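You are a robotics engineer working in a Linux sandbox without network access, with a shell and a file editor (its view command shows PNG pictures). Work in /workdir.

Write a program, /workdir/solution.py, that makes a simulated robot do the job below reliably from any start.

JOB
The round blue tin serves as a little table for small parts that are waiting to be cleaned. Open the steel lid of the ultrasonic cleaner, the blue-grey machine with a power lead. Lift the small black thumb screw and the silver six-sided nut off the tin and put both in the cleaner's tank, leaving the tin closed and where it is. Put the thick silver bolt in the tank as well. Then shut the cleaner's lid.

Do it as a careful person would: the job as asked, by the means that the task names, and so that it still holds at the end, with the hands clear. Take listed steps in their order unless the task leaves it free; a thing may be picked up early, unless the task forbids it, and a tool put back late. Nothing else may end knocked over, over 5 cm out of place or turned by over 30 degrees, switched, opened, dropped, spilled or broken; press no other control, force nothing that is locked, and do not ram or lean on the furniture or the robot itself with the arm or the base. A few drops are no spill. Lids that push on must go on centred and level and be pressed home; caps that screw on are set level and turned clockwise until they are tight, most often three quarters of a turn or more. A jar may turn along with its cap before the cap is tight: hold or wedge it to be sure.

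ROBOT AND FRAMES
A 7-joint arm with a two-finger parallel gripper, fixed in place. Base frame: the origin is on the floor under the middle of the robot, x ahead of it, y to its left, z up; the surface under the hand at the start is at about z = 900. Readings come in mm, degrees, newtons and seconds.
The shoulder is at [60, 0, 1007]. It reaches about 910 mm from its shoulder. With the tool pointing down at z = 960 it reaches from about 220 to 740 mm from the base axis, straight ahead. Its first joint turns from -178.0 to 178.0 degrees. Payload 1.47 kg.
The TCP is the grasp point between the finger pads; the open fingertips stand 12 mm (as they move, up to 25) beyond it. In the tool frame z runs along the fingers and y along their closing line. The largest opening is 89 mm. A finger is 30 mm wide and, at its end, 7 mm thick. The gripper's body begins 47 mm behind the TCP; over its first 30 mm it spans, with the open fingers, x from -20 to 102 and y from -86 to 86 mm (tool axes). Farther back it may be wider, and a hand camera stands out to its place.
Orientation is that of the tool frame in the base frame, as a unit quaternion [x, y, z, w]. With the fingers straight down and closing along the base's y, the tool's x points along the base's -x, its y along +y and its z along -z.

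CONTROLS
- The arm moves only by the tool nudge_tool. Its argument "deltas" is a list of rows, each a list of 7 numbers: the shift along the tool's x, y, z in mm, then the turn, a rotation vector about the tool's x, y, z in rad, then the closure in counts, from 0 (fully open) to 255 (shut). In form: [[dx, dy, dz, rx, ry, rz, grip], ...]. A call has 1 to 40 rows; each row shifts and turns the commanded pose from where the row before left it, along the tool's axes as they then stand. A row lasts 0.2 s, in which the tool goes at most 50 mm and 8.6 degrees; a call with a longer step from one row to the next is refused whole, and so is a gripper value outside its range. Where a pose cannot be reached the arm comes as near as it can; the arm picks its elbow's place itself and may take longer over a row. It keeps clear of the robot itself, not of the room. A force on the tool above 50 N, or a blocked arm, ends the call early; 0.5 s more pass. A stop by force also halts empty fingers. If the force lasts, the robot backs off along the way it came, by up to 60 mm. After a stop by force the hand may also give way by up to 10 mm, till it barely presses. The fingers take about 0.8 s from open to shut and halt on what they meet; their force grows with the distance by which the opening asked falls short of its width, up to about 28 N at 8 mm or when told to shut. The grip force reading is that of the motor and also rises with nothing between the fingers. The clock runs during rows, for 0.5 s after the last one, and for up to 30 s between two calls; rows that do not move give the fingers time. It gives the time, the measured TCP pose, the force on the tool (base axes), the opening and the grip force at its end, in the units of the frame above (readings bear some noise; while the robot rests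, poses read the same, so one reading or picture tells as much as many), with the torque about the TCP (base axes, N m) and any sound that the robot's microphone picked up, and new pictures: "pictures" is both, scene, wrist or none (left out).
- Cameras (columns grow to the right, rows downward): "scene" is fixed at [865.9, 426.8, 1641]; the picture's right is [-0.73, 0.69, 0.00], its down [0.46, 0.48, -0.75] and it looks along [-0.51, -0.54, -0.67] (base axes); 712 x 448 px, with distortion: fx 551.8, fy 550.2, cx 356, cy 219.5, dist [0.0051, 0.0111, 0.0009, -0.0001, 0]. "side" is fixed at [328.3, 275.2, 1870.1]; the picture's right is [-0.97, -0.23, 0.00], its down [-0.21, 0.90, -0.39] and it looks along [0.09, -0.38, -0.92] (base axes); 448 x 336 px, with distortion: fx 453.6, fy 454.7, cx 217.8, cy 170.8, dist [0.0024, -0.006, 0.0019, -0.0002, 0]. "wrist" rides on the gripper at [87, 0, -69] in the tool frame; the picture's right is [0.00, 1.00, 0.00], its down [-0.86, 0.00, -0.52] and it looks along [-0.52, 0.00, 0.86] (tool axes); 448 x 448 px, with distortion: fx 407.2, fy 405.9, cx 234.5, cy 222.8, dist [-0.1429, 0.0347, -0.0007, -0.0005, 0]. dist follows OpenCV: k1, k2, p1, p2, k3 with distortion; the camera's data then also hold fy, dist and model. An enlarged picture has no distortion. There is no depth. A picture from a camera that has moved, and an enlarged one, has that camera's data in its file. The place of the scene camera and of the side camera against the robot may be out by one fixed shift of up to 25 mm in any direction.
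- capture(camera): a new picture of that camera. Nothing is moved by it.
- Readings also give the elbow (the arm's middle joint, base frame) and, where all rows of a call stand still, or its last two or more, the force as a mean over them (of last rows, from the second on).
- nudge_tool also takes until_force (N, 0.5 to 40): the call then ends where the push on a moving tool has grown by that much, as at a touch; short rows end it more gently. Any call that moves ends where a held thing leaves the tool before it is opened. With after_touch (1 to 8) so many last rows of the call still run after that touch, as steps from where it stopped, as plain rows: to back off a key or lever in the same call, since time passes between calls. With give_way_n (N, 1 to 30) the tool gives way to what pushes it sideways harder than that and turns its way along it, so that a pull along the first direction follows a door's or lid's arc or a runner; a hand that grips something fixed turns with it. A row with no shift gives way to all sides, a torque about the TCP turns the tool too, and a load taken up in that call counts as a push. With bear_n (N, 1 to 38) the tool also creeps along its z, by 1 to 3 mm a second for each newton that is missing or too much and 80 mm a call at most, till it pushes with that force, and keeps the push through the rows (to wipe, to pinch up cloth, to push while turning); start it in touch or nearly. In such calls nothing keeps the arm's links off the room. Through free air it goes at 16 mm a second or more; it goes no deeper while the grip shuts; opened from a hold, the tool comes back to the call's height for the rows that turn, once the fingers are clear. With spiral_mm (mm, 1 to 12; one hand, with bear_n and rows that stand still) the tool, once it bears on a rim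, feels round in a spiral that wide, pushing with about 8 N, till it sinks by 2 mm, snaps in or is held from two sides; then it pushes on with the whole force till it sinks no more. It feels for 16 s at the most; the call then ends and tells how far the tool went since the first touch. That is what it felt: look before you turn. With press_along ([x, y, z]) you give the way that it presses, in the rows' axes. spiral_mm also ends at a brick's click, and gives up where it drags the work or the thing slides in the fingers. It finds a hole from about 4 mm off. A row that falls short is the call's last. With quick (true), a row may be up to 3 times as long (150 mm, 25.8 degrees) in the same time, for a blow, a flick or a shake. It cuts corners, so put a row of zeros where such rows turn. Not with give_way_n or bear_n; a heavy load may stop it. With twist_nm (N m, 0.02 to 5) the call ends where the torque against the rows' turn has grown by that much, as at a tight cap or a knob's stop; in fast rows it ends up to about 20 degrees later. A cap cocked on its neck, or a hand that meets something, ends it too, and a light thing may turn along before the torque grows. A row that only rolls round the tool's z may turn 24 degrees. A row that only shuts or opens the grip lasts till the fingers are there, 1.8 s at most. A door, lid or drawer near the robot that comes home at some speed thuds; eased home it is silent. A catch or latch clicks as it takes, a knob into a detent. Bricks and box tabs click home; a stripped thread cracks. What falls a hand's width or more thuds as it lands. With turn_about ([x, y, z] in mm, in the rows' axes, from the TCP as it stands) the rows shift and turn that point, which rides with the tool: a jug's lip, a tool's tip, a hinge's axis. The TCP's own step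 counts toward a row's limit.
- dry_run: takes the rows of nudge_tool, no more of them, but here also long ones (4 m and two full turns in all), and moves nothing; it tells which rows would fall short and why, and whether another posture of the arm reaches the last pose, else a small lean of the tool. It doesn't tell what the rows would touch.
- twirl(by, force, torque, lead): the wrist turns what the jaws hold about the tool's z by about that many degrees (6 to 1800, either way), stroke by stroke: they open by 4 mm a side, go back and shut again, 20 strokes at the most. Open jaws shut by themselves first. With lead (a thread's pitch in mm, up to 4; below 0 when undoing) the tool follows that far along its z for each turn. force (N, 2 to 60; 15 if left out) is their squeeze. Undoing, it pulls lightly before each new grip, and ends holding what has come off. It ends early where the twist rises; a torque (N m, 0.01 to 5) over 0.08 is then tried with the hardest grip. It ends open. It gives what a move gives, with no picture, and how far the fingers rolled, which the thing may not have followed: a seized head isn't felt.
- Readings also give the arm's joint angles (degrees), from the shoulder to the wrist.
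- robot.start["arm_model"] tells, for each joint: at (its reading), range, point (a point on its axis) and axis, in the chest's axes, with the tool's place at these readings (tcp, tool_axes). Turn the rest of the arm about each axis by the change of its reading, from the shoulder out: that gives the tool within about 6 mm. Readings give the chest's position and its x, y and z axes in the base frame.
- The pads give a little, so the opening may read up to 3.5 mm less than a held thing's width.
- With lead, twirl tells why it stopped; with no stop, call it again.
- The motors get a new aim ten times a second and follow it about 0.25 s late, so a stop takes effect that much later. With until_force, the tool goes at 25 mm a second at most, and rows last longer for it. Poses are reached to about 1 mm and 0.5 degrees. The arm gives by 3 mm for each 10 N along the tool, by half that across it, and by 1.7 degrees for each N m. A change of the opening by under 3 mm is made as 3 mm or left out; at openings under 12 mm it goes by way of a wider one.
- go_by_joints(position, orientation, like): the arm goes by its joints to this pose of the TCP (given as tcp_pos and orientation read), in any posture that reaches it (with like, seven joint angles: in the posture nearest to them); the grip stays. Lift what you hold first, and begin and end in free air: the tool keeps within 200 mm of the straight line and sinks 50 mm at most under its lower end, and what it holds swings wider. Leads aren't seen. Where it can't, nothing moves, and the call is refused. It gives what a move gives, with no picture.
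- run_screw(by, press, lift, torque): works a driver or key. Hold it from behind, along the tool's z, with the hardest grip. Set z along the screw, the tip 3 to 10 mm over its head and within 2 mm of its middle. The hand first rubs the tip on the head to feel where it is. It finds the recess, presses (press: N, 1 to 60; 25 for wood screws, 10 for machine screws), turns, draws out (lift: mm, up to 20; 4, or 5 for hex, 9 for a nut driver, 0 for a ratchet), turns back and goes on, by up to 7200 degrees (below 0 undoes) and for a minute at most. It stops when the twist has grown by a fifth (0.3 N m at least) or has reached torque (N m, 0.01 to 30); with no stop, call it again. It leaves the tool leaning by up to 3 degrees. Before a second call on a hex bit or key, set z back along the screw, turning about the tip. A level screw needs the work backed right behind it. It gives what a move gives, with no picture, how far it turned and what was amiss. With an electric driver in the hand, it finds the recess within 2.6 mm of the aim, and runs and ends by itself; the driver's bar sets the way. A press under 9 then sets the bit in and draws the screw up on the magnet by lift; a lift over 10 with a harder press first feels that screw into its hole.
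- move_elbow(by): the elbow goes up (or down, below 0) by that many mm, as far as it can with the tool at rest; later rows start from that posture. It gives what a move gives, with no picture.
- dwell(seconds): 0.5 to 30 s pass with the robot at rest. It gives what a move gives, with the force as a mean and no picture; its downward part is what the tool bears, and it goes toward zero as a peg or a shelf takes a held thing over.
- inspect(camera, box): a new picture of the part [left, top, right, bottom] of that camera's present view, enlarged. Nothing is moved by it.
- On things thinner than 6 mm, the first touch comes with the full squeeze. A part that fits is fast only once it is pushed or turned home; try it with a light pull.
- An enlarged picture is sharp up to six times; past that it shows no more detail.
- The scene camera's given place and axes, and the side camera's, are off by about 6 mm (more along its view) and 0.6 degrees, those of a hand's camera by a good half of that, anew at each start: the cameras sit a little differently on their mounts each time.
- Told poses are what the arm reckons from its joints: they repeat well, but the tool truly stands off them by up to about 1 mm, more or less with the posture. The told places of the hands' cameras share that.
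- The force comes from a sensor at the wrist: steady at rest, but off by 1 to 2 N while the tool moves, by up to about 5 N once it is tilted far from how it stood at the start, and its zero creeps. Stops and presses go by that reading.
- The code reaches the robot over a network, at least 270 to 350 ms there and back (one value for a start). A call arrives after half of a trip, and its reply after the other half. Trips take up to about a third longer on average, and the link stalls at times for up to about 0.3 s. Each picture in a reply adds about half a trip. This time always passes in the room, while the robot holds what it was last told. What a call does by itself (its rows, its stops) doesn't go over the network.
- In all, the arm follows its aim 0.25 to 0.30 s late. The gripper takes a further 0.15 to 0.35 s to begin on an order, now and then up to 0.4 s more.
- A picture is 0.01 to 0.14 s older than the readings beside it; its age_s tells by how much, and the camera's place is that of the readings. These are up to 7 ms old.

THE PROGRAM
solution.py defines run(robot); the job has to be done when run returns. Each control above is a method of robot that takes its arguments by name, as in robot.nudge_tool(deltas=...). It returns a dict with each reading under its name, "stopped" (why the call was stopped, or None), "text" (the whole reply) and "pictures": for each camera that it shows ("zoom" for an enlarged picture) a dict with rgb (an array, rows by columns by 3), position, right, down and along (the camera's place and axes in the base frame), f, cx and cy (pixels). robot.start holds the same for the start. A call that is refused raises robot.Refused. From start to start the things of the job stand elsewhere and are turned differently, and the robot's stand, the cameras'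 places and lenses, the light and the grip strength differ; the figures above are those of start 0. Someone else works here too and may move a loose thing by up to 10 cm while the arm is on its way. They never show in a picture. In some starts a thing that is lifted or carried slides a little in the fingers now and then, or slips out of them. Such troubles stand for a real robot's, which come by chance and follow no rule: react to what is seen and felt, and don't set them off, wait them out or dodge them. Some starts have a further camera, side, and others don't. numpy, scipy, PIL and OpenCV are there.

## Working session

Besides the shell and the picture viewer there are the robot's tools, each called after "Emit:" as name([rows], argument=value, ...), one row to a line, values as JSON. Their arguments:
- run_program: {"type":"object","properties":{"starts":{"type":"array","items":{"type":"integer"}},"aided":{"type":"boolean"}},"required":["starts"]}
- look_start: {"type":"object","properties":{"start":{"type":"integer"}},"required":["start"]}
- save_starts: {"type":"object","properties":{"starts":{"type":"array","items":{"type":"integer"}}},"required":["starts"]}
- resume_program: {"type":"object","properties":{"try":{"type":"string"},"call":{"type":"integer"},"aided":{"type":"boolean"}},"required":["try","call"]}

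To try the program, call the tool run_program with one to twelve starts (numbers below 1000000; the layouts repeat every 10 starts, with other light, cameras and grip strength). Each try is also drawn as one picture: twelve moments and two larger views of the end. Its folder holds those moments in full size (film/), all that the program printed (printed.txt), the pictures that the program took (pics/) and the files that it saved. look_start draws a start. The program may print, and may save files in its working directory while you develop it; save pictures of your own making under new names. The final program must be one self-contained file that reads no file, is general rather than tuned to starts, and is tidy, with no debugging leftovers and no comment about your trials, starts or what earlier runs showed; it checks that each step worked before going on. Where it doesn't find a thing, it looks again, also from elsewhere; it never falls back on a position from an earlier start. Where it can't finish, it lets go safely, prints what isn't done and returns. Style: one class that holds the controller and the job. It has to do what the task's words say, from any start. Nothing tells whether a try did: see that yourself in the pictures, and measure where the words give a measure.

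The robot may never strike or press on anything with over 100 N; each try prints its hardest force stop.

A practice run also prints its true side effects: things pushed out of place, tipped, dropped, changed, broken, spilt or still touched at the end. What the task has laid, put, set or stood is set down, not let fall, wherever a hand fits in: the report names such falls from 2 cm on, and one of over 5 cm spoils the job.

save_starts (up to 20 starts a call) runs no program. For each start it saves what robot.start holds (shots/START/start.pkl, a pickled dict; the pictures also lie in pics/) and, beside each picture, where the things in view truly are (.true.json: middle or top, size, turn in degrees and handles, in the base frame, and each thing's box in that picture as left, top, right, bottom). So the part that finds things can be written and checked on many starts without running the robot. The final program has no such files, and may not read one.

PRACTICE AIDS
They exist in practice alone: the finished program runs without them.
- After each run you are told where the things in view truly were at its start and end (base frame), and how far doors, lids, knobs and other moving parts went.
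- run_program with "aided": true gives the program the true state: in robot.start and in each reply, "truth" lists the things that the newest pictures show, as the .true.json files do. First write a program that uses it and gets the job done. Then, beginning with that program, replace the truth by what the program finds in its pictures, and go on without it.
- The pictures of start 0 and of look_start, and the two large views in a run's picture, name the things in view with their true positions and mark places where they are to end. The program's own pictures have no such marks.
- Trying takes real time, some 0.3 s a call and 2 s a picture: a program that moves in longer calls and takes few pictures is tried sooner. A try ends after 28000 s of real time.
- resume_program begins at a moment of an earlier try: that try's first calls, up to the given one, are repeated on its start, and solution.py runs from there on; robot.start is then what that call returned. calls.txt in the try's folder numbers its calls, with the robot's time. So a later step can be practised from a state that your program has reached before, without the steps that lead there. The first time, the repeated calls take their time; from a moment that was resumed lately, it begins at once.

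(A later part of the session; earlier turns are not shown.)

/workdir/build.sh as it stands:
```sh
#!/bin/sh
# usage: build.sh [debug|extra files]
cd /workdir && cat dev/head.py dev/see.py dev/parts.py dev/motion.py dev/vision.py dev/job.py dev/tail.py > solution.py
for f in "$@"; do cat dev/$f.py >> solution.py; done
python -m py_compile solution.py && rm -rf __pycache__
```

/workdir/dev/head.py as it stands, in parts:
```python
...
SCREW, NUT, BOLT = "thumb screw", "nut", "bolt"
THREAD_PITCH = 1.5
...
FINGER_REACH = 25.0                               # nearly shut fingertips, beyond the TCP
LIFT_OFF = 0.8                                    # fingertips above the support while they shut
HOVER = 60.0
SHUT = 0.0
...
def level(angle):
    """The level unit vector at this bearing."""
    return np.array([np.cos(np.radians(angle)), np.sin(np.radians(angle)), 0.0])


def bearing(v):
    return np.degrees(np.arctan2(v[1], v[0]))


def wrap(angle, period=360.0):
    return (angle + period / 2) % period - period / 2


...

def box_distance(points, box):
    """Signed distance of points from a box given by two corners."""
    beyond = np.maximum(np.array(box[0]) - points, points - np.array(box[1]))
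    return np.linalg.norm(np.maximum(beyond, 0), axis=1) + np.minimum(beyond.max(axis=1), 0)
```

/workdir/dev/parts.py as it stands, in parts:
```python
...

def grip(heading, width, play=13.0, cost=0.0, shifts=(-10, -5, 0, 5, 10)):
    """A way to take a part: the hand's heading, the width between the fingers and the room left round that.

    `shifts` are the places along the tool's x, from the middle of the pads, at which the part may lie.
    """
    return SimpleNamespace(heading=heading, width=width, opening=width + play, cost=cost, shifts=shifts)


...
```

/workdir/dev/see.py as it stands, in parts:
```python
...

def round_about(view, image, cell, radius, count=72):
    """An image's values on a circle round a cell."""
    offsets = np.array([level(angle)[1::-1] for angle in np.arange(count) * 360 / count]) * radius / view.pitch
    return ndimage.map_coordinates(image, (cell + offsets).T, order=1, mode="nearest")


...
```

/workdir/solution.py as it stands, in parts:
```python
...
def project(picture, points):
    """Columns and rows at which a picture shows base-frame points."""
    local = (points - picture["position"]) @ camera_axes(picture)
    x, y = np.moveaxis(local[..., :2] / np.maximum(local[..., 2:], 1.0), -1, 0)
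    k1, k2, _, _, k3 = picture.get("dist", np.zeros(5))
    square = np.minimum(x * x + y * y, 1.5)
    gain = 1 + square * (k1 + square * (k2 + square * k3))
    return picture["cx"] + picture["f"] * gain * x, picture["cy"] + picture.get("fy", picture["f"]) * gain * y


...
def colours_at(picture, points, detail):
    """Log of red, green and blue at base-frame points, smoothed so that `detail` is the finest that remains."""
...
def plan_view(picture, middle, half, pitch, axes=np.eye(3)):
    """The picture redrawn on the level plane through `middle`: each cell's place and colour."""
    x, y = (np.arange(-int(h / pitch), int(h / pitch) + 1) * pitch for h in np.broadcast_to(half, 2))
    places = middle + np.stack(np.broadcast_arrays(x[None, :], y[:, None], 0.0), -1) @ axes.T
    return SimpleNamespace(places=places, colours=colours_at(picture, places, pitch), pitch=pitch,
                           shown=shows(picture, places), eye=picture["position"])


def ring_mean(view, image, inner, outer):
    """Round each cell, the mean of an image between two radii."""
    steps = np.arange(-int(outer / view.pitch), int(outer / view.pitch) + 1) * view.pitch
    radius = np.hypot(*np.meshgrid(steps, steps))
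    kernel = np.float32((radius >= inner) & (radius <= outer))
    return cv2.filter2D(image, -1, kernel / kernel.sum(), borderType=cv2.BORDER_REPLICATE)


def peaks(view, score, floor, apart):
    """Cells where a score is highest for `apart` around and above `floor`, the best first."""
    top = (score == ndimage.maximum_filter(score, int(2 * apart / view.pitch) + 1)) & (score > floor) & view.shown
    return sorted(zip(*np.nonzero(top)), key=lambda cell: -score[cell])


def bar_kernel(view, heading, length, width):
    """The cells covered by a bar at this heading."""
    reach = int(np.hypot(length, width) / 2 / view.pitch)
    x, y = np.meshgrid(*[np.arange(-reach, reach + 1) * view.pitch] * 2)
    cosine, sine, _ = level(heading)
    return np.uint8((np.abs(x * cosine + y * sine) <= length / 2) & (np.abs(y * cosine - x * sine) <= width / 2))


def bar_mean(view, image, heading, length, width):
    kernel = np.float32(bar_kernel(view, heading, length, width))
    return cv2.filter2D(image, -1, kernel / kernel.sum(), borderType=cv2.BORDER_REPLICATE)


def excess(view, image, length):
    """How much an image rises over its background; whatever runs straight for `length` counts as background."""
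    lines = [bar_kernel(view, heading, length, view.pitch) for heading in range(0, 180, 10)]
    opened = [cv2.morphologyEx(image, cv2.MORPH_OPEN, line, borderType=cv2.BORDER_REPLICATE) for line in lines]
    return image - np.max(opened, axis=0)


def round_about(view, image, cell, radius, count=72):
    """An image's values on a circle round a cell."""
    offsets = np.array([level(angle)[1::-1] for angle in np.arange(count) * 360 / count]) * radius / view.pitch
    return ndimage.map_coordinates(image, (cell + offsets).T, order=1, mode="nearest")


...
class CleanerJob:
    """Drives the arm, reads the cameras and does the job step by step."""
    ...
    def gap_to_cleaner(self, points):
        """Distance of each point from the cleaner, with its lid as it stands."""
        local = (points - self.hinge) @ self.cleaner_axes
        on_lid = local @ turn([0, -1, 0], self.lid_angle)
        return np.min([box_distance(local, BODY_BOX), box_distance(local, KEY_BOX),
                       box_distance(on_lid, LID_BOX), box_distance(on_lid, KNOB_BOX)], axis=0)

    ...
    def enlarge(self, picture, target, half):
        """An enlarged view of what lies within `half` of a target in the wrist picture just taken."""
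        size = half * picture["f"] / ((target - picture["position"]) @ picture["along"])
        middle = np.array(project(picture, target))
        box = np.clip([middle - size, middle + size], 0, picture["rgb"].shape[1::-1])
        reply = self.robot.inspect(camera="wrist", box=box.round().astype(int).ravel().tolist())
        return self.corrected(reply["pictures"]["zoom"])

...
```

```bash
cd /workdir && sed -n '/DROP nut \[166/,/RESULT FAIL/p' runs/013_start0/log.txt | cut -c1-200 | head -30; echo; sed -n '/DROP screw \[130/,/pick/p' runs/013_start4/log.txt | cut -c1-200 | head -30; grep -B3 -A3 LEANT runs/013_start3/log.txt | cut -c1-250; grep -A12 LEANT runs/013_start3/log.txt | cut -c1-400 | tail -8; cat dev/mont.py
```

```text
DROP nut [166, 26, 27] -> [164, 15, -122] r438 tilt 90 yaw 78 
210 #38 sight_part nut [493.3, 90.9, 1056.7] -> None 
RESULT FAIL the nut is nowhere to be seen [164, 15, -122] r438 tilt 90 yaw 78

DROP screw [130, -41, 46] -> [142, -51, -117] r425 tilt 180 yaw 61 
136 #28 sight_part thumb screw [457.1, 124.6, 1075.7] -> None 
144 #36 sight_part thumb screw [469.0, 115.2, 908.0] -> None 
177 #68 sight_part thumb screw [440.0, 71.3, 908.0] -> None 
198 #86 sight_part thumb screw [605.1, -279.9, 908.0] -> <[598.2, -299.5, 922.0] h22 n24 hd0 obs1> 
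198 #86 plan_grasp <[598.2, -299.5, 922.0] h22 n24 hd0 obs1> n0 -> <G [598.2, -299.5, 925.0] z[0.0, 0.0, -1.0] hd330 w16 sh0> 
209 #86 unwind [598.8, -299.6, 985.4] z[0.0, -0.0, -1.0] -> True [-28, 29, -1, 74, 0, 76, 1]
212 #86 feel_down [598.2, -299.5, 925.0] z[0.0, 0.0, -1.0] -> 17.6 
214 #86 pick <G [598.2, -299.5, 925.0] z[0.0, 0.0, -1.0] hd330 w16 sh0> -> False 
RESULT FAIL the nut is nowhere to be seen [144, 80, -122] r513 tilt 90 yaw -37
222 #90 sight_part bolt [389.9, 591.4, 908.0] -> <[392.1, 591.2, 906.7] h6.7 n10 hd169 obs1> 
222 #90 plan_grasp <[392.1, 591.2, 906.7] h6.7 n10 hd169 obs1> n0 -> <G [390.7, 590.8, 926.5] z[0.07, 0.02, -1.0] hd-11 w10 sh0> 
  LEANT time: 232.2
tcp_pos: [390.9, 590.6, 986.1]
orientation: [0.995, -0.096, 0.034, -0.017]
contact_force: [-0.2, -0.1, 0.1]
opening: 22.4
grasp_force: 0.0
joint angles: [44.8, 47.2, 35.5, 51.7, -28.7, 84.5, 83.2]
elbow: [212.0, 194.1, 1175.1]
joints allow a turn about t
234 #90 unwind [390.9, 590.6, 986.1] z[0.07, 0.03, -1.0] -> True [62, 43, 0, 53, -3, 81, 73]
240 #90 feel_down [390.7, 590.8, 926.5] z[0.07, 0.02, -1.0] -> -1.1 
243 #90 set_jaws 0.0 -> 9.9 
import sys,cv2,numpy as np,pickle
# mont.py out cols size files...
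out,cols,size=sys.argv[1],int(sys.argv[2]),int(sys.argv[3])
ims=[]
for f in sys.argv[4:]:
    im=pickle.load(open(f,'rb'))['pic']['rgb'][:,:,::-1].copy() if f.endswith('pkl') else cv2.imread(f)
    k=size/max(im.shape[:2]); im=cv2.resize(im,None,fx=k,fy=k,interpolation=cv2.INTER_AREA if k<1 else cv2.INTER_CUBIC)
    c=np.zeros((size,size,3),np.uint8); c[:im.shape[0],:im.shape[1]]=im[:size,:size]
    cv2.putText(c,'/'.join(f.split('/')[1:])[-34:],(3,14),0,0.45,(0,255,255),1); ims.append((c,im.shape[0]))
h=max(i[1] for i in ims); ims=[i[0][:h] for i in ims]
while len(ims)%cols: ims.append(ims[0]*0)
cv2.imwrite(out,np.vstack([np.hstack(ims[i:i+cols]) for i in range(0,len(ims),cols)]))
```

```bash
cd /workdir && ls runs/013_start0/0{37,38,39,40}* runs/013_start4/0{27,28,35,36,85,86}*; python3 dev/mont.py m.png 4 400 runs/013_start0/0{37,38,39,40}*.pkl runs/013_start4/0{35,36,85,86}*.pkl
```

```text
runs/013_start0/037_look.pkl
runs/013_start0/038_enlarge.pkl
runs/013_start0/039_look.pkl
runs/013_start0/040_enlarge.pkl
runs/013_start4/027_look.pkl
runs/013_start4/028_enlarge.pkl
runs/013_start4/035_look.pkl
runs/013_start4/036_enlarge.pkl
runs/013_start4/085_look.pkl
runs/013_start4/086_enlarge.pkl
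```

View /workdir/m.png

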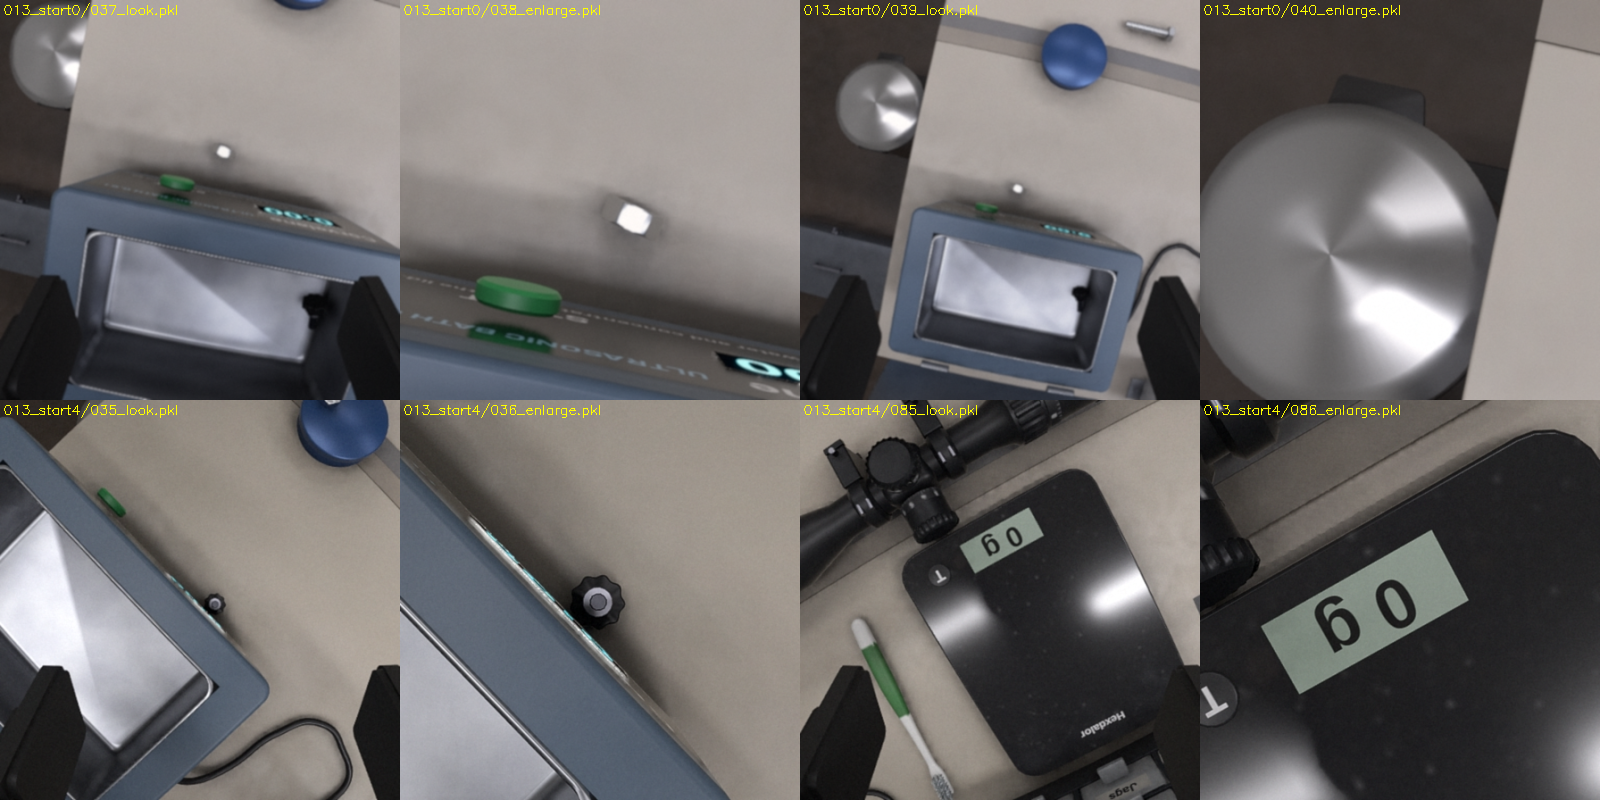

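```bash
cd /workdir && python3 - <<'P'
p='dev/head.py'; s=open(p).read()
s=s.replace('''LIFT_OFF = 0.8                                    # fingertips above the support while they shut
''','''LIFT_OFF = 0.5                                    # shut fingertips above a part's support
''')
s=s.replace('''def box_distance(points, box):''','''def finger_reach(opening):
    """How far the fingertips stand beyond the TCP: they move on an arc."""
    return FINGER_REACH - 57 + np.sqrt(57 ** 2 - (opening / 2 - 7.2) ** 2)


def box_distance(points, box):''')
s=s.replace('''np.minimum(beyond.max(axis=1), 0)''','''np.minimum(beyond.max(axis=-1), 0)''').replace('np.linalg.norm(np.maximum(beyond, 0), axis=1)','np.linalg.norm(np.maximum(beyond, 0), axis=-1)')
open(p,'w').write(s)

p='dev/parts.py'; s=open(p).read()
a=s.index('def grip('); 
s=s[:a]+'''def grip(heading, width, opening, cost=0.0, shifts=(-10, -5, 0, 5, 10)):
    """A way to take a part: the hand's heading, the part's width when held and the opening to come down with.

    `shifts` are the places along the tool's x, from the middle of the pads, at which the part may lie.
    """
    return SimpleNamespace(heading=heading, width=width, opening=opening, cost=cost, shifts=shifts)


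def sighting(place, height, grips):
    """A part as seen: where it is to be gripped, how high that is above its support, and the ways to take it."""
    return SimpleNamespace(place=place, height=height, grips=grips)


def measure_screw(picture, middle, room):
    """The thumb screw: a small black thing on its own, round from above, or with its shank out if it lies.

    `room` gives the distance of places from the cleaner, whose wall and shadow do not count as neighbours.
    """
    view = plan_view(picture, middle, 50, 0.5)
    value, to_wall = view.colours.max(axis=-1), room(view.places)
    blue = view.colours[..., 2] - view.colours[..., 0]
    black = excess(view, -value, 36) + excess(view, -blue, 36) > 0.52
    black = ndimage.binary_fill_holes(ndimage.binary_closing(black, iterations=3))
    labels, count = ndimage.label(ndimage.binary_opening(black, iterations=3) & view.shown & (to_wall > 0))
    for label in range(1, count + 1):
        blob = labels == label
        depth, gap = (ndimage.distance_transform_edt(mask) * view.pitch for mask in (blob, ~blob))
        lighter = (value > np.percentile(value[blob], 25) + 0.25) | (to_wall < 8)
        places = view.places[blob]
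        core = depth > 0.8 * depth.max()
        head = view.places[core].mean(axis=0)
        spread = np.linalg.norm(places - head, axis=1)
        if lighter[(gap > 2) & (gap < 4)].mean() < 0.93 or not 110 < len(places) * view.pitch ** 2 < 330:
            continue
        if spread.max() < min(13, 1.45 * depth.max()):
            collar, rim = (round_about(view, value, np.argwhere(core).mean(axis=0), r).mean() for r in (4, 6.5))
            height = 5 if collar > rim + 0.4 else 22
            return sighting(head, height, [grip(heading, 16.5, 29.5) for heading in range(0, 360, 15)])
        if 13 < spread.max() < 26 and 4 < depth.max() < 10:
            shank = bearing(places[spread > 12].mean(axis=0) - head)
            ways = ((0, 16.5, 29.5), (-20, 16.5, 32), (20, 16.5, 32), (-40, 16.5, 37), (40, 16.5, 37), (90, 26, 44))
            grips = [grip(shank + angle + skew, width, opening, cost=abs(skew) / 2.5, shifts=(-5, 0, 5))
                     for angle, (skew, width, opening) in product((0, 180), ways)]
            return sighting(head + 3 * level(shank), 7, grips)
    return None


def measure_nut(picture, middle, room):
    """The nut: a bright ring round a hole, or one bright flat with only even shading near it if it stands on edge."""
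    view = plan_view(picture, middle, 50, 0.4)
    white, to_wall = view.colours.min(axis=-1), room(view.places)
    view.shown &= to_wall > 2
    face, hole, outside = (ring_mean(view, white, *radii) for radii in ((4.8, 7.5), (0, 3.5), (9.8, 12)))
    for cell in peaks(view, 2 * face - hole - outside, 0.4, 10):
        if np.mean(round_about(view, white, cell, 6) > round_about(view, white, cell, 11) + 0.05) > 0.8 \\
                and face[cell] > hole[cell] + 0.2:
            corners = np.abs(round_about(view, white, cell, 8.6) - round_about(view, white, cell, 10.5))
            corner = -np.degrees(np.angle(np.fft.fft(corners)[6])) / 6
            grips = [grip(corner + angle, 16, 29, cost=2 * abs(wrap(angle, 60))) for angle in range(0, 360, 10)]
            return sighting(view.places[cell], 4, grips)
    for cell in peaks(view, hole - outside, 0.25, 10):
        offsets = view.places - view.places[cell]
        around = (np.abs(np.linalg.norm(offsets, axis=-1) - 13) < 0.3) & (to_wall > 8)
        slopes, colours = np.c_[offsets[around, :2], np.ones(around.sum())], view.colours[around]
        uneven = colours - slopes @ np.linalg.lstsq(slopes, colours, rcond=None)[0]
        if np.abs(uneven).max(initial=0) < 0.15 and round_about(view, white, cell, 7).max() < hole[cell] - 0.2:
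            return sighting(view.places[cell], 8, [grip(heading, 18, 30) for heading in range(0, 360, 15)])
    return None


def measure_bolt(picture, middle, room):
    """The bolt: a long band that ripples with the pitch of its thread, and the bright flat of the head at one end."""
    fine = plan_view(picture, middle, 56, 0.25)
    grey = fine.colours.mean(axis=-1)
    grey = (grey - cv2.GaussianBlur(grey, (0, 0), THREAD_PITCH / 2 / fine.pitch)) * (room(fine.places) > 0)
    view = plan_view(picture, middle, 56, 0.5)
    bands = []
    for heading in range(0, 180, 10):
        phase = np.float32(2 * np.pi / THREAD_PITCH * (fine.places - middle) @ level(heading))
        waves = [cv2.GaussianBlur(grey * wave(phase), (0, 0), 1.0 / fine.pitch)[::2, ::2] for wave in (np.cos, np.sin)]
        ripple = cv2.morphologyEx(np.hypot(*waves), cv2.MORPH_OPEN, bar_kernel(view, heading, 12, view.pitch))
        bands.append((bar_mean(view, ripple, heading, 44, 5), ripple))
    score, ripple = max(bands, key=lambda band: band[0].max())
    labels, _ = ndimage.label(ripple > 0.45 * score.max())
    places = view.places[labels == max(labels.flat[score.argmax()], 1)]
    if score.max() < 0.007 or len(places) < 100:
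        return None
    centre = places.mean(axis=0)
    along = np.linalg.svd(places - centre, full_matrices=False)[2][0]
    ends = np.percentile((places - centre) @ along, [0.5, 99.5])
    if not 43 < np.ptp(ends) < 60:
        return None
    shank = centre + ends.mean() * along
    flats = colours_at(picture, shank + np.outer([-29, 29], along), 3.0).min(axis=-1)
    along *= np.sign(flats[1] - flats[0])
    ways = ((0, 22), (-20, 32), (20, 32), (-40, 48), (40, 48))
    grips = [grip(bearing(side * along) + skew, 10, opening, cost=abs(skew), shifts=(0, 5 * side, 10 * side))
             for side, (skew, opening) in product((1, -1), ways)]
    end_on = [grip(bearing(along) + angle, 58, 72, cost=45) for angle in (-90, 90)]
    return sighting(shank + 4 * along, 6.7, grips + end_on)


MEASURE = {SCREW: measure_screw, NUT: measure_nut, BOLT: measure_bolt}
'''
open(p,'w').write(s)
P
cp solution.py /tmp/sol_prev.py; ./build.sh
cat > dev/t_meas.py <<'P'
import sys,glob,pickle,os
from multiprocessing import Pool
def load(path):
    ns={}; src=open(path).read().split('\nimport pickle')[0]; exec(src,ns); return ns
A,B=load('/tmp/sol_prev.py'),load('solution.py')
import numpy as np, cv2
cv2.setNumThreads(1)
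def f(path):
    d=pickle.load(open(path,'rb'))
    if d['hinge'] is None: return None
    j=B['CleanerJob'].__new__(B['CleanerJob']); j.hinge,j.cleaner_axes,j.lid_angle=d['hinge'],d['axes'],d['lid']
    out=[]
    for n in sys.argv[1].split(','):
        n={'s':'thumb screw','n':'nut','b':'bolt'}[n]
        a=A['MEASURE'][n](d['pic'],d['args'][0]) if A['MEASURE'][n].__code__.co_argcount==2 else A['MEASURE'][n](d['pic'],d['args'][0],j.gap_to_cleaner)
        b=B['MEASURE'][n](d['pic'],d['args'][0],j.gap_to_cleaner)
        s=lambda p:None if p is None else (np.round((p.place-j.hinge)@j.cleaner_axes)[:2].astype(int).tolist(),p.height)
        if (a is None)!=(b is None) or (a is not None and (np.linalg.norm(a.place-b.place)>1 or a.height!=b.height)): out.append((n,s(a),s(b)))
    return (path,out) if out else None
files=sorted(sum([glob.glob(g+'/*enlarge.pkl') for g in sys.argv[2:]],[]))
print(len(files))
with Pool(2) as p:
    for r in p.imap(f,files):
        if r: print(r)
P
time python3 dev/t_meas.py s,n 'runs/01[0-3]*'
```

```text
733
('runs/010_start20/017_enlarge.pkl', [('thumb screw', ([89, -25], 22), None)])
('runs/010_start20/023_enlarge.pkl', [('thumb screw', ([88, -24], 22), None)])
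('runs/010_start20/030_enlarge.pkl', [('thumb screw', ([88, -25], 22), None)])
('runs/010_start24/017_enlarge.pkl', [('thumb screw', ([90, -25], 22), None)])
('runs/010_start24/023_enlarge.pkl', [('thumb screw', ([90, -26], 22), None)])
('runs/010_start24/029_enlarge.pkl', [('thumb screw', ([90, -25], 22), None)])
('runs/010_start28/017_enlarge.pkl', [('thumb screw', ([92, -25], 22), None)])
('runs/010_start28/023_enlarge.pkl', [('thumb screw', ([92, -25], 22), None)])
('runs/010_start28/029_enlarge.pkl', [('thumb screw', ([91, -25], 22), None)])
('runs/011_start21/017_enlarge.pkl', [('thumb screw', ([89, -25], 22), None)])
('runs/011_start21/023_enlarge.pkl', [('thumb screw', ([89, -26], 22), None), ('nut', ([75, 44], 4), None)])
('runs/011_start21/029_enlarge.pkl', [('thumb screw', ([89, -26], 22), None), ('nut', ([75, 44], 4), None)])
('runs/011_start22/017_enlarge.pkl', [('thumb screw', ([88, -25], 22), None)])
('runs/011_start22/023_enlarge.pkl', [('thumb screw', ([88, -26], 22), None), ('nut', ([77, 43], 4), None)])
('runs/011_start22/035_enlarge.pkl', [('thumb screw', ([88, -25], 22), None), ('nut', ([77, 43], 4), None)])
('runs/011_start23/017_enlarge.pkl', [('thumb screw', ([89, -28], 22), None)])
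('runs/011_start23/023_enlarge.pkl', [('thumb screw', ([89, -28], 22), None), ('nut', ([78, 44], 4), None)])
('runs/011_start23/029_enlarge.pkl', [('thumb screw', ([89, -28], 22), None), ('nut', ([79, 43], 4), None)])
('runs/011_start26/017_enlarge.pkl', [('thumb screw', ([89, -26], 22), None)])
('runs/011_start26/023_enlarge.pkl', [('thumb screw', ([90, -25], 22), None)])
('runs/011_start26/029_enlarge.pkl', [('thumb screw', ([90, -26], 22), None)])
('runs/011_start27/017_enlarge.pkl', [('thumb screw', ([89, -24], 22), None)])
('runs/011_start27/023_enlarge.pkl', [('thumb screw', ([88, -24], 22), None), ('nut', ([76, 45], 4), None)])
('runs/011_start27/031_enlarge.pkl', [('thumb screw', ([89, -24], 22), None), ('nut', ([76, 46], 4), None)])
('runs/011_start29/017_enlarge.pkl', [('thumb screw', ([88, -24], 22), None)])
('runs/011_start29/023_enlarge.pkl', [('thumb screw', ([88, -24], 22), None)])
('runs/011_start29/030_enlarge.pkl', [('thumb screw', ([88, -24], 22), None)])
('runs/012_start0/017_enlarge.pkl', [('thumb screw', ([216, -66], 22), None)])
('runs/012_start3/017_enlarge.pkl', [('thumb screw', ([159, -82], 22), None)])
('runs/012_start5/032_enlarge.pkl', [('thumb screw', ([329, 9], 22), None)])
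('runs/012_start5/103_enlarge.pkl', [('thumb screw', ([-29, -249], 22), None)])
('runs/013_start0/038_enlarge.pkl', [('nut', None, ([163, 15], 8))])
('runs/013_start0/042_enlarge.pkl', [('nut', None, ([163, 16], 8))])
('runs/013_start3/017_enlarge.pkl', [('thumb screw', ([150, -44], 22), None)])
('runs/013_start3/029_enlarge.pkl', [('nut', None, ([143, 81], 8))])
('runs/013_start4/063_enlarge.pkl', [('thumb screw', ([113, -94], 7), None)])
('runs/013_start4/078_enlarge.pkl', [('thumb screw', ([278, -446], 22), None), ('nut', ([277, -398], 8), None)])
('runs/013_start4/084_enlarge.pkl', [('thumb screw', ([271, -466], 22), None)])
real	1m2.721s
user	1m54.499s
sys	0m7.702s
```

```bash
cd /workdir && cat > dev/t_scr.py <<'P'
import sys,pickle
exec(open('solution.py').read().split('\nimport pickle')[0])
ims=[]
for path in sys.argv[1:]:
    d=pickle.load(open(path,'rb')); j=CleanerJob.__new__(CleanerJob); j.hinge,j.cleaner_axes,j.lid_angle=d['hinge'],d['axes'],d['lid']
    view=plan_view(d['pic'],d['args'][0],50,0.5)
    value, to_wall = view.colours.max(axis=-1), j.gap_to_cleaner(view.places)
    blue = view.colours[..., 2] - view.colours[..., 0]
    e=excess(view, -value, 36) + excess(view, -blue, 36)
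    black = ndimage.binary_fill_holes(ndimage.binary_closing(e>0.52, iterations=3))
    m=ndimage.binary_opening(black, iterations=3) & view.shown & (to_wall > 0)
    im=np.uint8(np.clip(np.exp(view.colours)-12,0,255))[...,::-1].copy()
    o=im.copy(); o[m&~ndimage.binary_erosion(m)]=(0,0,255); o[np.abs(to_wall)<0.3]=(0,255,0)
    p=measure_screw(d['pic'],d['args'][0],j.gap_to_cleaner)
    col=np.vstack([im,o,np.repeat(np.uint8(np.clip(e*200,0,255))[...,None],3,2)])
    col=cv2.resize(col,None,fx=1.3,fy=1.3); cv2.putText(col,'%s d%.0f %s'%(path[5:19],d['pic']['position'][2]-900,p and (p.height,int(p.grips[0].heading))),(2,12),0,0.4,(0,255,255))
    ims.append(col)
cv2.imwrite('m.png',np.hstack(ims))
P
python3 dev/t_scr.py runs/012_start0/017_enlarge.pkl runs/012_start3/017_enlarge.pkl runs/013_start3/017_enlarge.pkl runs/013_start4/036_enlarge.pkl runs/012_start5/032_enlarge.pkl runs/013_start4/086_enlarge.pkl; grep -h "sight_part thumb" runs/012_start0/log.txt runs/012_start3/log.txt runs/013_start3/log.txt
```

```text
64 #14 sight_part thumb screw [650.5, 51.4, 923.0] -> <[649.7, 33.4, 945.0] h22 n24 hd0 obs2> 
100 #19 sight_part thumb screw [579.1, 36.0, 1041.1] -> <[544.1, -0.1, 907.0] h7 n2 hd-172 obs1> 
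65 #14 sight_part thumb screw [458.7, 528.7, 923.0] -> <[470.5, 518.1, 945.0] h22 n24 hd0 obs2> 
103 #19 sight_part thumb screw [350.9, 404.9, 1074.9] -> <[390.4, 366.8, 907.0] h7 n2 hd-20 obs1> 
63 #14 sight_part thumb screw [458.8, 528.8, 923.0] -> <[470.5, 518.4, 945.0] h22 n24 hd0 obs2> 
100 #19 sight_part thumb screw [350.8, 405.3, 1055.5] -> <[359.2, 389.9, 907.0] h7 n12 hd84 obs1> 
```

View /workdir/m.png

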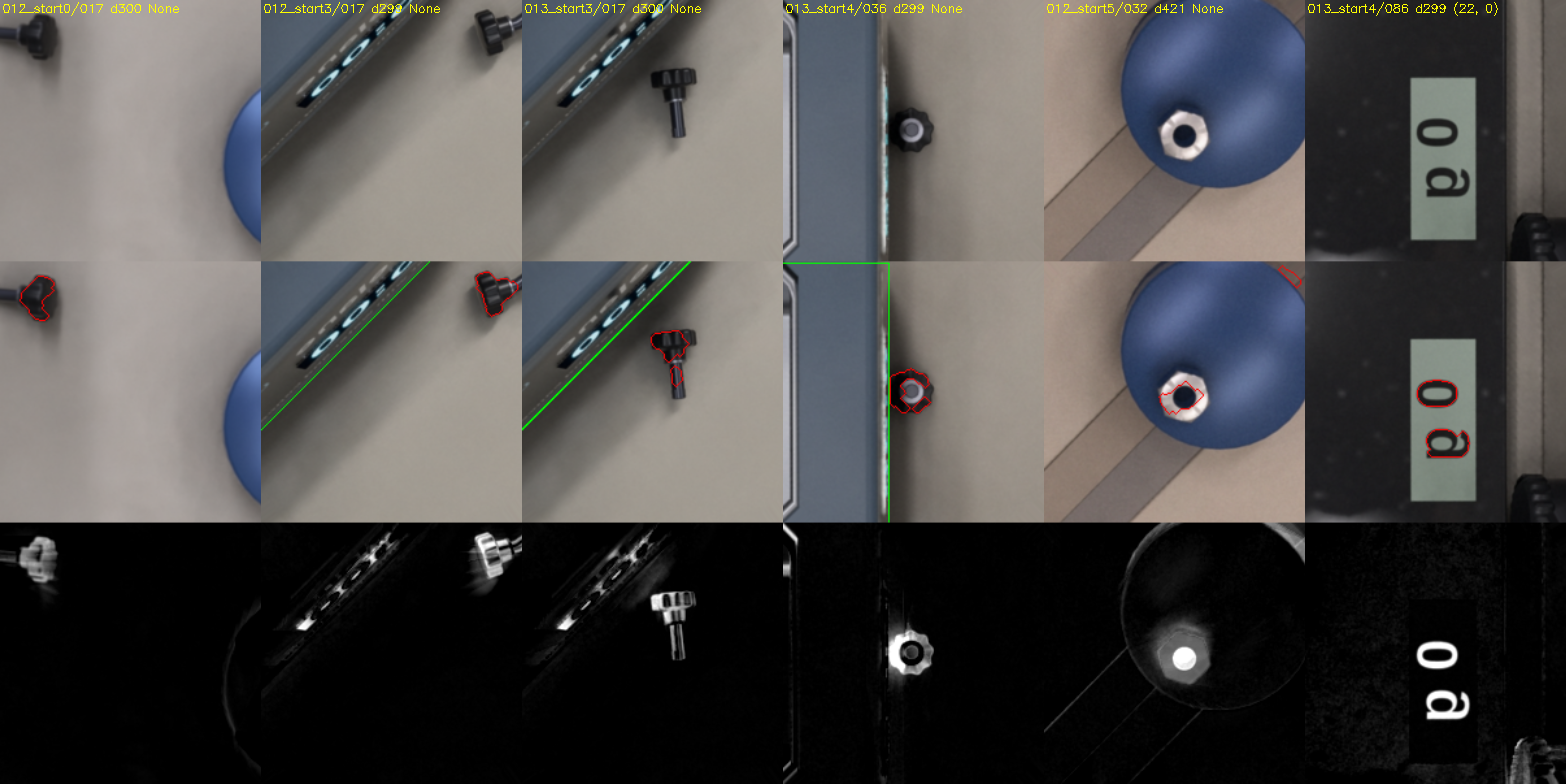

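```bash
cd /workdir && python3 - <<'P'
p='dev/parts.py'; s=open(p).read()
a=s.index('def measure_screw('); b=s.index('def measure_nut(')
s=s[:a]+'''def measure_screw(picture, middle, room):
    """The thumb screw: a small black thing on its own, a disc if it stands and a T if it lies.

    `room` gives the distance of places from the cleaner, whose wall is not to be mistaken for a part.
    """
    view = plan_view(picture, middle, 60, 0.5)
    value = view.colours.max(axis=-1)
    blue = view.colours[..., 2] - view.colours[..., 0]
    black = excess(view, -value, 36) + excess(view, -blue, 36) - excess(view, value, 36)
    black = np.clip(ndimage.grey_closing(black, 4) / 0.6, 0, 1) * (room(view.places) > 0)
    offsets = np.stack(np.meshgrid(*[np.arange(-28, 28.1, view.pitch)] * 2, 0.0), -1)[:, :, 0]
    radius = np.linalg.norm(offsets, axis=-1)
    fits = {None: overlap(view, black, (radius < 8.3) & (radius > 5), radius > 5)}
    for shank in range(0, 360, 10):
        along, across = offsets @ level(shank), offsets @ level(shank + 90)
        half_width = np.select([along < -4, along < 4, along < 8.5, along < 23], [0, 8.3, 4.5, 2.7])
        fits[shank] = overlap(view, black, np.abs(across) < half_width, True)
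    shank = max(fits, key=lambda key: fits[key].max())
    cells = peaks(view, fits[shank], 0.6, 10)
    LAST[:] = fits[None].max(), max(v.max() for k, v in fits.items() if k is not None), black
    if not cells:
        return None
    head = view.places[cells[0]]
    if shank is None:
        collar, rim = (round_about(view, value, cells[0], r).mean() for r in (4, 6.5))
        return sighting(head, 5 if collar > rim + 0.4 else 22, [grip(angle, 16.5, 29.5) for angle in range(0, 360, 15)])
    ways = ((0, 16.5, 29.5), (-20, 16.5, 32), (20, 16.5, 32), (-40, 16.5, 37), (40, 16.5, 37), (90, 26, 44))
    grips = [grip(shank + angle + skew, width, opening, cost=abs(skew) / 2.5, shifts=(-5, 0, 5))
             for angle, (skew, width, opening) in product((0, 180), ways)]
    return sighting(head + 3 * level(shank), 7, grips)


LAST = []
'''+s[b:]
open(p,'w').write(s)
p='dev/see.py'; s=open(p).read()
s=s.replace('''def round_about(''','''def overlap(view, image, shape, heeded):
    """Round each cell, how well an image from 0 to 1 fills a shape and leaves a margin round it empty, 1 at best."""
    window = (ndimage.distance_transform_edt(~shape) * view.pitch < 4) & heeded
    inside, total = (cv2.filter2D(image, -1, np.float32(mask), borderType=cv2.BORDER_CONSTANT) for mask in (shape, window))
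    return inside / (shape.sum() + total - inside)


def round_about(''')
open(p,'w').write(s)
P
./build.sh
cat > dev/t_meas2.py <<'P'
import sys,glob,pickle,os
from multiprocessing import Pool
def load(path):
    ns={}; src=open(path).read().split('\nimport pickle')[0]; exec(src,ns); return ns
A,B=load('/tmp/sol_prev.py'),load('solution.py')
import numpy as np, cv2
cv2.setNumThreads(1)
def f(path):
    d=pickle.load(open(path,'rb'))
    if d['hinge'] is None: return None
    j=B['CleanerJob'].__new__(B['CleanerJob']); j.hinge,j.cleaner_axes,j.lid_angle=d['hinge'],d['axes'],d['lid']
    if j.gap_to_cleaner(d['args'][0][None])[0]<0: return None
    n='thumb screw'
    a=A['MEASURE'][n](d['pic'],d['args'][0]); b=B['MEASURE'][n](d['pic'],d['args'][0],j.gap_to_cleaner)
    s=lambda p:None if p is None else (np.round((p.place-j.hinge)@j.cleaner_axes,1)[:2].tolist(),p.height)
    u,l=B['LAST'][:2]
    if a is None and max(u,l)<0.42: return None
    return '%s z%.0f up %.2f ly %.2f old %s new %s'%(path[5:-12],d['pic']['position'][2]-900,u,l,s(a),s(b))
files=sorted(sum([glob.glob(g+'/*enlarge.pkl') for g in sys.argv[1:]],[]))
print(len(files))
with Pool(2) as p:
    for r in p.imap(f,files):
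        if r: print(r)
P
time python3 dev/t_meas2.py 'runs/01[0-3]*'
```

```text
733
010_start20/013 z321 up 0.69 ly 0.57 old ([323.2, -32.1], 22) new ([322.9, -32.1], 22)
010_start20/015 z322 up 0.68 ly 0.55 old ([323.2, -31.2], 22) new ([322.7, -31.1], 22)
010_start24/013 z329 up 0.74 ly 0.58 old ([322.8, -31.4], 22) new ([323.0, -31.4], 22)
010_start24/015 z329 up 0.73 ly 0.56 old ([322.9, -30.3], 22) new ([322.8, -30.4], 22)
010_start28/013 z323 up 0.75 ly 0.58 old ([322.2, -33.0], 22) new ([322.0, -33.0], 22)
010_start28/015 z323 up 0.73 ly 0.56 old ([322.5, -32.0], 22) new ([322.2, -32.3], 22)
011_start21/013 z326 up 0.74 ly 0.58 old ([322.9, -32.6], 22) new ([322.6, -32.8], 22)
011_start21/015 z325 up 0.74 ly 0.56 old ([323.0, -32.1], 22) new ([322.9, -31.9], 22)
011_start22/013 z327 up 0.70 ly 0.57 old ([323.3, -30.4], 22) new ([323.2, -30.4], 22)
011_start22/015 z327 up 0.69 ly 0.55 old ([323.4, -29.3], 22) new ([323.0, -29.4], 22)
011_start22/033 z303 up 0.47 ly 0.49 old None new None
011_start23/013 z327 up 0.71 ly 0.58 old ([322.7, -31.9], 22) new ([322.8, -31.9], 22)
011_start23/015 z327 up 0.71 ly 0.56 old ([322.8, -30.7], 22) new ([322.7, -30.5], 22)
011_start25/013 z328 up 0.70 ly 0.57 old ([323.0, -32.3], 22) new ([322.8, -32.1], 22)
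011_start25/015 z328 up 0.69 ly 0.55 old ([323.3, -31.4], 22) new ([323.0, -31.6], 22)
011_start25/031 z424 up 0.42 ly 0.47 old None new None
011_start25/034 z424 up 0.34 ly 0.51 old None new None
011_start25/039 z425 up 0.43 ly 0.61 old None new ([-51.6, -240.7], 7)
011_start25/041 z425 up 0.40 ly 0.55 old None new None
011_start25/042 z425 up 0.34 ly 0.44 old None new None
011_start25/045 z425 up 0.35 ly 0.43 old None new None
011_start25/050 z427 up 0.37 ly 0.43 old None new None
011_start25/051 z427 up 0.38 ly 0.44 old None new None
011_start25/053 z427 up 0.36 ly 0.50 old None new None
011_start25/054 z427 up 0.42 ly 0.47 old None new None
011_start25/055 z427 up 0.37 ly 0.46 old None new None
011_start25/058 z424 up 0.33 ly 0.43 old None new None
011_start25/061 z424 up 0.37 ly 0.44 old None new None
011_start26/013 z320 up 0.71 ly 0.57 old ([322.5, -33.4], 22) new ([322.4, -33.6], 22)
011_start26/015 z320 up 0.72 ly 0.56 old ([322.8, -32.3], 22) new ([322.5, -32.7], 22)
011_start26/025 z417 up 0.36 ly 0.43 old None new None
011_start26/027 z297 up 0.35 ly 0.51 old None new None
011_start27/013 z321 up 0.73 ly 0.58 old ([323.1, -32.4], 22) new ([323.0, -32.3], 22)
011_start27/015 z323 up 0.71 ly 0.55 old ([323.0, -31.6], 22) new ([322.7, -31.3], 22)
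011_start27/025 z418 up 0.32 ly 0.44 old None new None
011_start27/029 z299 up 0.54 ly 0.64 old None new ([325.5, -239.4], 7)
011_start27/037 z419 up 0.34 ly 0.49 old None new None
011_start27/038 z419 up 0.40 ly 0.44 old None new None
011_start27/039 z419 up 0.46 ly 0.51 old None new None
011_start27/043 z419 up 0.38 ly 0.44 old None new None
011_start27/044 z419 up 0.54 ly 0.59 old None new None
011_start27/045 z419 up 0.41 ly 0.43 old None new None
011_start27/050 z420 up 0.45 ly 0.55 old None new None
011_start27/053 z420 up 0.35 ly 0.50 old None new None
011_start27/054 z420 up 0.46 ly 0.44 old None new None
011_start27/060 z418 up 0.33 ly 0.45 old None new None
011_start27/065 z418 up 0.41 ly 0.45 old None new None
011_start27/079 z418 up 0.32 ly 0.45 old None new None
011_start27/082 z418 up 0.37 ly 0.48 old None new None
011_start29/013 z327 up 0.74 ly 0.58 old ([322.9, -31.4], 22) new ([323.0, -31.5], 22)
011_start29/015 z328 up 0.73 ly 0.55 old ([323.0, -29.9], 22) new ([322.9, -29.9], 22)
012_start0/012 z324 up 0.74 ly 0.57 old ([323.0, -30.7], 22) new ([322.8, -30.5], 22)
012_start0/014 z323 up 0.74 ly 0.56 old ([323.0, -29.9], 22) new ([323.0, -29.7], 22)
012_start0/017 z300 up 0.55 ly 0.64 old ([216.3, -65.9], 22) new ([217.1, -64.6], 7)
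012_start0/019 z301 up 0.58 ly 0.72 old ([214.6, -64.6], 7) new ([216.3, -63.9], 7)
012_start0/049 z422 up 0.34 ly 0.43 old None new None
012_start0/050 z422 up 0.34 ly 0.45 old None new None
012_start0/051 z422 up 0.31 ly 0.46 old None new None
012_start0/053 z300 up 0.40 ly 0.46 old None new None
012_start1/012 z322 up 0.67 ly 0.57 old ([322.9, -31.8], 22) new ([322.7, -31.5], 22)
012_start1/014 z323 up 0.64 ly 0.54 old ([322.9, -30.8], 22) new ([322.2, -30.4], 22)
012_start1/019 z419 up 0.62 ly 0.71 old ([146.2, -118.5], 7) new ([147.6, -116.6], 7)
012_start1/020 z419 up 0.37 ly 0.45 old None new None
012_start1/021 z419 up 0.45 ly 0.58 old None new None
012_start1/023 z419 up 0.68 ly 0.72 old None new ([146.3, -116.5], 7)
012_start1/025 z300 up 0.56 ly 0.74 old ([145.6, -118.9], 7) new ([146.0, -116.8], 7)
012_start1/043 z420 up 0.35 ly 0.47 old None new None
012_start1/044 z420 up 0.40 ly 0.46 old None new None
012_start1/048 z418 up 0.35 ly 0.45 old None new None
012_start1/050 z418 up 0.35 ly 0.50 old None new None
012_start3/012 z323 up 0.77 ly 0.57 old ([322.9, -31.3], 22) new ([322.9, -31.4], 22)
012_start3/014 z323 up 0.76 ly 0.56 old ([322.8, -30.7], 22) new ([322.9, -30.6], 22)
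012_start3/017 z299 up 0.60 ly 0.66 old ([159.1, -81.6], 22) new ([159.0, -82.2], 7)
012_start3/019 z300 up 0.56 ly 0.71 old ([160.4, -83.7], 7) new ([159.3, -81.8], 7)
012_start3/028 z420 up 0.37 ly 0.49 old None new None
012_start3/034 z419 up 0.38 ly 0.42 old None new None
012_start3/036 z419 up 0.36 ly 0.44 old None new None
012_start3/040 z420 up 0.39 ly 0.48 old None new None
012_start3/043 z420 up 0.39 ly 0.54 old None new None
012_start3/046 z420 up 0.34 ly 0.42 old None new None
012_start3/047 z420 up 0.43 ly 0.64 old None new ([-26.0, -238.5], 7)
012_start3/051 z421 up 0.43 ly 0.50 old None new None
012_start3/056 z420 up 0.42 ly 0.48 old None new None
012_start3/061 z419 up 0.41 ly 0.46 old None new None
012_start3/064 z419 up 0.43 ly 0.47 old None new None
012_start3/068 z419 up 0.35 ly 0.46 old None new None
012_start3/071 z420 up 0.37 ly 0.43 old None new None
012_start3/079 z419 up 0.45 ly 0.56 old None new None
012_start3/080 z419 up 0.35 ly 0.44 old None new None
012_start4/012 z322 up 0.72 ly 0.58 old ([322.9, -32.2], 22) new ([322.8, -32.1], 22)
012_start4/014 z321 up 0.72 ly 0.56 old ([323.0, -31.3], 22) new ([322.9, -31.2], 22)
012_start4/022 z419 up 0.30 ly 0.44 old None new None
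012_start4/025 z419 up 0.51 ly 0.68 old ([441.3, 73.1], 7) new ([443.1, 74.7], 7)
012_start4/031 z300 up 0.52 ly 0.67 old ([441.6, 73.4], 7) new ([443.1, 74.7], 7)
012_start5/012 z325 up 0.72 ly 0.57 old ([322.9, -30.8], 22) new ([322.8, -30.6], 22)
012_start5/014 z324 up 0.72 ly 0.56 old ([323.1, -30.2], 22) new ([322.9, -30.1], 22)
012_start5/017 z301 up 0.49 ly 0.54 old None new None
012_start5/019 z421 up 0.50 ly 0.69 old ([227.7, -69.1], 7) new ([229.2, -67.4], 7)
012_start5/021 z421 up 0.36 ly 0.42 old None new None
012_start5/023 z421 up 0.40 ly 0.45 old None new None
012_start5/025 z301 up 0.51 ly 0.72 old ([228.8, -69.5], 7) new ([230.5, -67.7], 7)
012_start5/030 z421 up 0.57 ly 0.68 old ([210.4, 46.5], 7) new ([208.7, 44.9], 7)
012_start5/031 z421 up 0.35 ly 0.43 old None new None
012_start5/032 z421 up 0.37 ly 0.38 old ([329.3, 9.5], 22) new None
012_start5/034 z421 up 0.34 ly 0.54 old None new None
012_start5/036 z302 up 0.57 ly 0.70 old ([211.2, 47.1], 7) new ([209.4, 46.1], 7)
012_start5/051 z422 up 0.45 ly 0.50 old None new None
012_start5/054 z422 up 0.33 ly 0.46 old None new None
012_start5/061 z421 up 0.38 ly 0.43 old None new None
012_start5/066 z420 up 0.34 ly 0.43 old None new None
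012_start5/071 z301 up 0.33 ly 0.43 old None new None
012_start5/074 z301 up 0.33 ly 0.45 old None new None
012_start5/077 z422 up 0.36 ly 0.43 old None new None
012_start5/086 z421 up 0.35 ly 0.49 old None new None
012_start5/088 z421 up 0.29 ly 0.48 old None new None
012_start5/090 z421 up 0.45 ly 0.54 old None new None
012_start5/091 z421 up 0.55 ly 0.60 old None new None
012_start5/094 z302 up 0.36 ly 0.46 old None new None
012_start5/096 z301 up 0.35 ly 0.45 old None new None
012_start5/099 z302 up 0.37 ly 0.42 old None new None
012_start5/102 z421 up 0.40 ly 0.49 old None new None
012_start5/103 z421 up 0.35 ly 0.40 old ([-29.4, -249.3], 22) new None
012_start5/112 z420 up 0.37 ly 0.43 old None new None
012_start5/116 z422 up 0.38 ly 0.45 old None new None
012_start5/118 z422 up 0.35 ly 0.44 old None new None
013_start0/012 z324 up 0.74 ly 0.57 old ([323.1, -30.4], 22) new ([322.8, -30.2], 22)
013_start0/014 z324 up 0.75 ly 0.56 old ([323.1, -30.0], 22) new ([323.1, -29.9], 22)
013_start0/019 z421 up 0.66 ly 0.62 old ([124.0, -145.4], 7) new ([125.3, -142.8], 22)
013_start0/025 z302 up 0.55 ly 0.67 old ([124.2, -147.3], 7) new ([125.0, -145.2], 7)
013_start0/040 z421 up 0.40 ly 0.45 old None new None
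013_start0/041 z421 up 0.56 ly 0.60 old None new ([176.8, 151.7], 7)
013_start0/068 z421 up 0.30 ly 0.42 old None new None
013_start0/082 z421 up 0.31 ly 0.47 old None new None
013_start0/083 z421 up 0.39 ly 0.50 old None new None
013_start0/094 z420 up 0.38 ly 0.47 old None new None
013_start0/123 z421 up 0.45 ly 0.43 old None new None
013_start1/012 z323 up 0.65 ly 0.57 old ([322.9, -31.8], 22) new ([322.6, -31.6], 22)
013_start1/014 z322 up 0.64 ly 0.54 old ([322.8, -30.9], 22) new ([322.5, -30.8], 22)
013_start1/019 z419 up 0.54 ly 0.67 old ([277.8, 45.2], 7) new ([277.5, 48.4], 7)
013_start1/020 z419 up 0.45 ly 0.51 old None new None
013_start1/021 z419 up 0.47 ly 0.61 old None new None
013_start1/023 z419 up 0.38 ly 0.46 old None new None
013_start1/025 z299 up 0.60 ly 0.71 old ([277.8, 46.3], 7) new ([276.0, 47.7], 7)
013_start1/033 z425 up 0.33 ly 0.42 old None new None
013_start1/036 z419 up 0.43 ly 0.47 old None new None
013_start1/046 z418 up 0.38 ly 0.47 old None new None
013_start1/051 z420 up 0.35 ly 0.45 old None new None
013_start1/069 z419 up 0.43 ly 0.40 old None new None
013_start3/012 z322 up 0.76 ly 0.58 old ([323.0, -31.5], 22) new ([322.8, -31.9], 22)
013_start3/014 z322 up 0.76 ly 0.56 old ([323.0, -30.6], 22) new ([322.7, -30.4], 22)
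013_start3/017 z300 up 0.41 ly 0.62 old ([150.1, -44.1], 22) new ([151.6, -43.2], 7)
013_start3/019 z299 up 0.42 ly 0.64 old ([153.4, -42.7], 7) new ([151.5, -43.4], 7)
013_start3/026 z426 up 0.40 ly 0.52 old None new None
013_start3/028 z420 up 0.37 ly 0.49 old None new None
013_start3/037 z420 up 0.36 ly 0.46 old None new None
013_start3/040 z420 up 0.38 ly 0.47 old None new None
013_start3/044 z420 up 0.33 ly 0.45 old None new None
013_start3/047 z420 up 0.41 ly 0.58 old None new None
013_start3/048 z420 up 0.34 ly 0.44 old None new None
013_start3/062 z420 up 0.41 ly 0.46 old None new None
013_start3/066 z420 up 0.35 ly 0.44 old None new None
013_start3/070 z420 up 0.35 ly 0.46 old None new None
013_start3/072 z420 up 0.37 ly 0.43 old None new None
013_start3/078 z422 up 0.46 ly 0.58 old None new None
013_start3/085 z420 up 0.58 ly 0.53 old None new None
013_start4/012 z323 up 0.73 ly 0.58 old ([322.9, -32.6], 22) new ([323.0, -32.6], 22)
013_start4/014 z322 up 0.71 ly 0.56 old ([323.0, -31.5], 22) new ([322.9, -31.1], 22)
013_start4/019 z418 up 0.53 ly 0.70 old ([306.8, -110.2], 7) new ([307.0, -108.6], 7)
013_start4/022 z418 up 0.30 ly 0.45 old None new None
013_start4/025 z299 up 0.52 ly 0.71 old ([306.3, -109.9], 7) new ([306.8, -107.7], 7)
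013_start4/030 z419 up 0.67 ly 0.42 old ([142.4, -50.4], 5) new ([142.3, -50.8], 5)
013_start4/031 z419 up 0.39 ly 0.46 old None new None
013_start4/034 z419 up 0.30 ly 0.45 old None new None
013_start4/036 z299 up 0.69 ly 0.46 old None new ([141.4, -50.4], 5)
013_start4/040 z418 up 0.29 ly 0.42 old None new None
013_start4/050 z418 up 0.34 ly 0.47 old None new None
013_start4/062 z418 up 0.43 ly 0.41 old None new None
013_start4/063 z418 up 0.35 ly 0.37 old ([113.3, -94.4], 7) new None
013_start4/066 z418 up 0.43 ly 0.41 old None new None
013_start4/068 z426 up 0.35 ly 0.47 old None new None
013_start4/074 z420 up 0.35 ly 0.42 old None new None
013_start4/078 z419 up 0.52 ly 0.55 old ([278.5, -445.6], 22) new None
013_start4/079 z419 up 0.38 ly 0.46 old None new None
013_start4/080 z419 up 0.36 ly 0.43 old None new None
013_start4/081 z419 up 0.47 ly 0.40 old None new None
013_start4/084 z298 up 0.45 ly 0.49 old ([271.0, -465.9], 22) new None
013_start4/086 z299 up 0.45 ly 0.40 old ([271.6, -465.2], 22) new None
013_start4/088 z299 up 0.45 ly 0.40 old ([271.5, -465.2], 22) new None
013_start4/090 z300 up 0.45 ly 0.40 old ([271.5, -465.3], 22) new None
013_start4/092 z300 up 0.46 ly 0.40 old ([271.5, -465.3], 22) new None
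013_start4/094 z299 up 0.46 ly 0.40 old ([271.4, -465.1], 22) new None
013_start4/096 z299 up 0.45 ly 0.40 old ([271.5, -465.1], 22) new None
013_start4/104 z420 up 0.42 ly 0.44 old None new None
013_start4/117 z420 up 0.32 ly 0.49 old None new None
013_start4/118 z420 up 0.37 ly 0.52 old None new None
real	2m4.788s
user	3m58.576s
sys	0m7.158s
```

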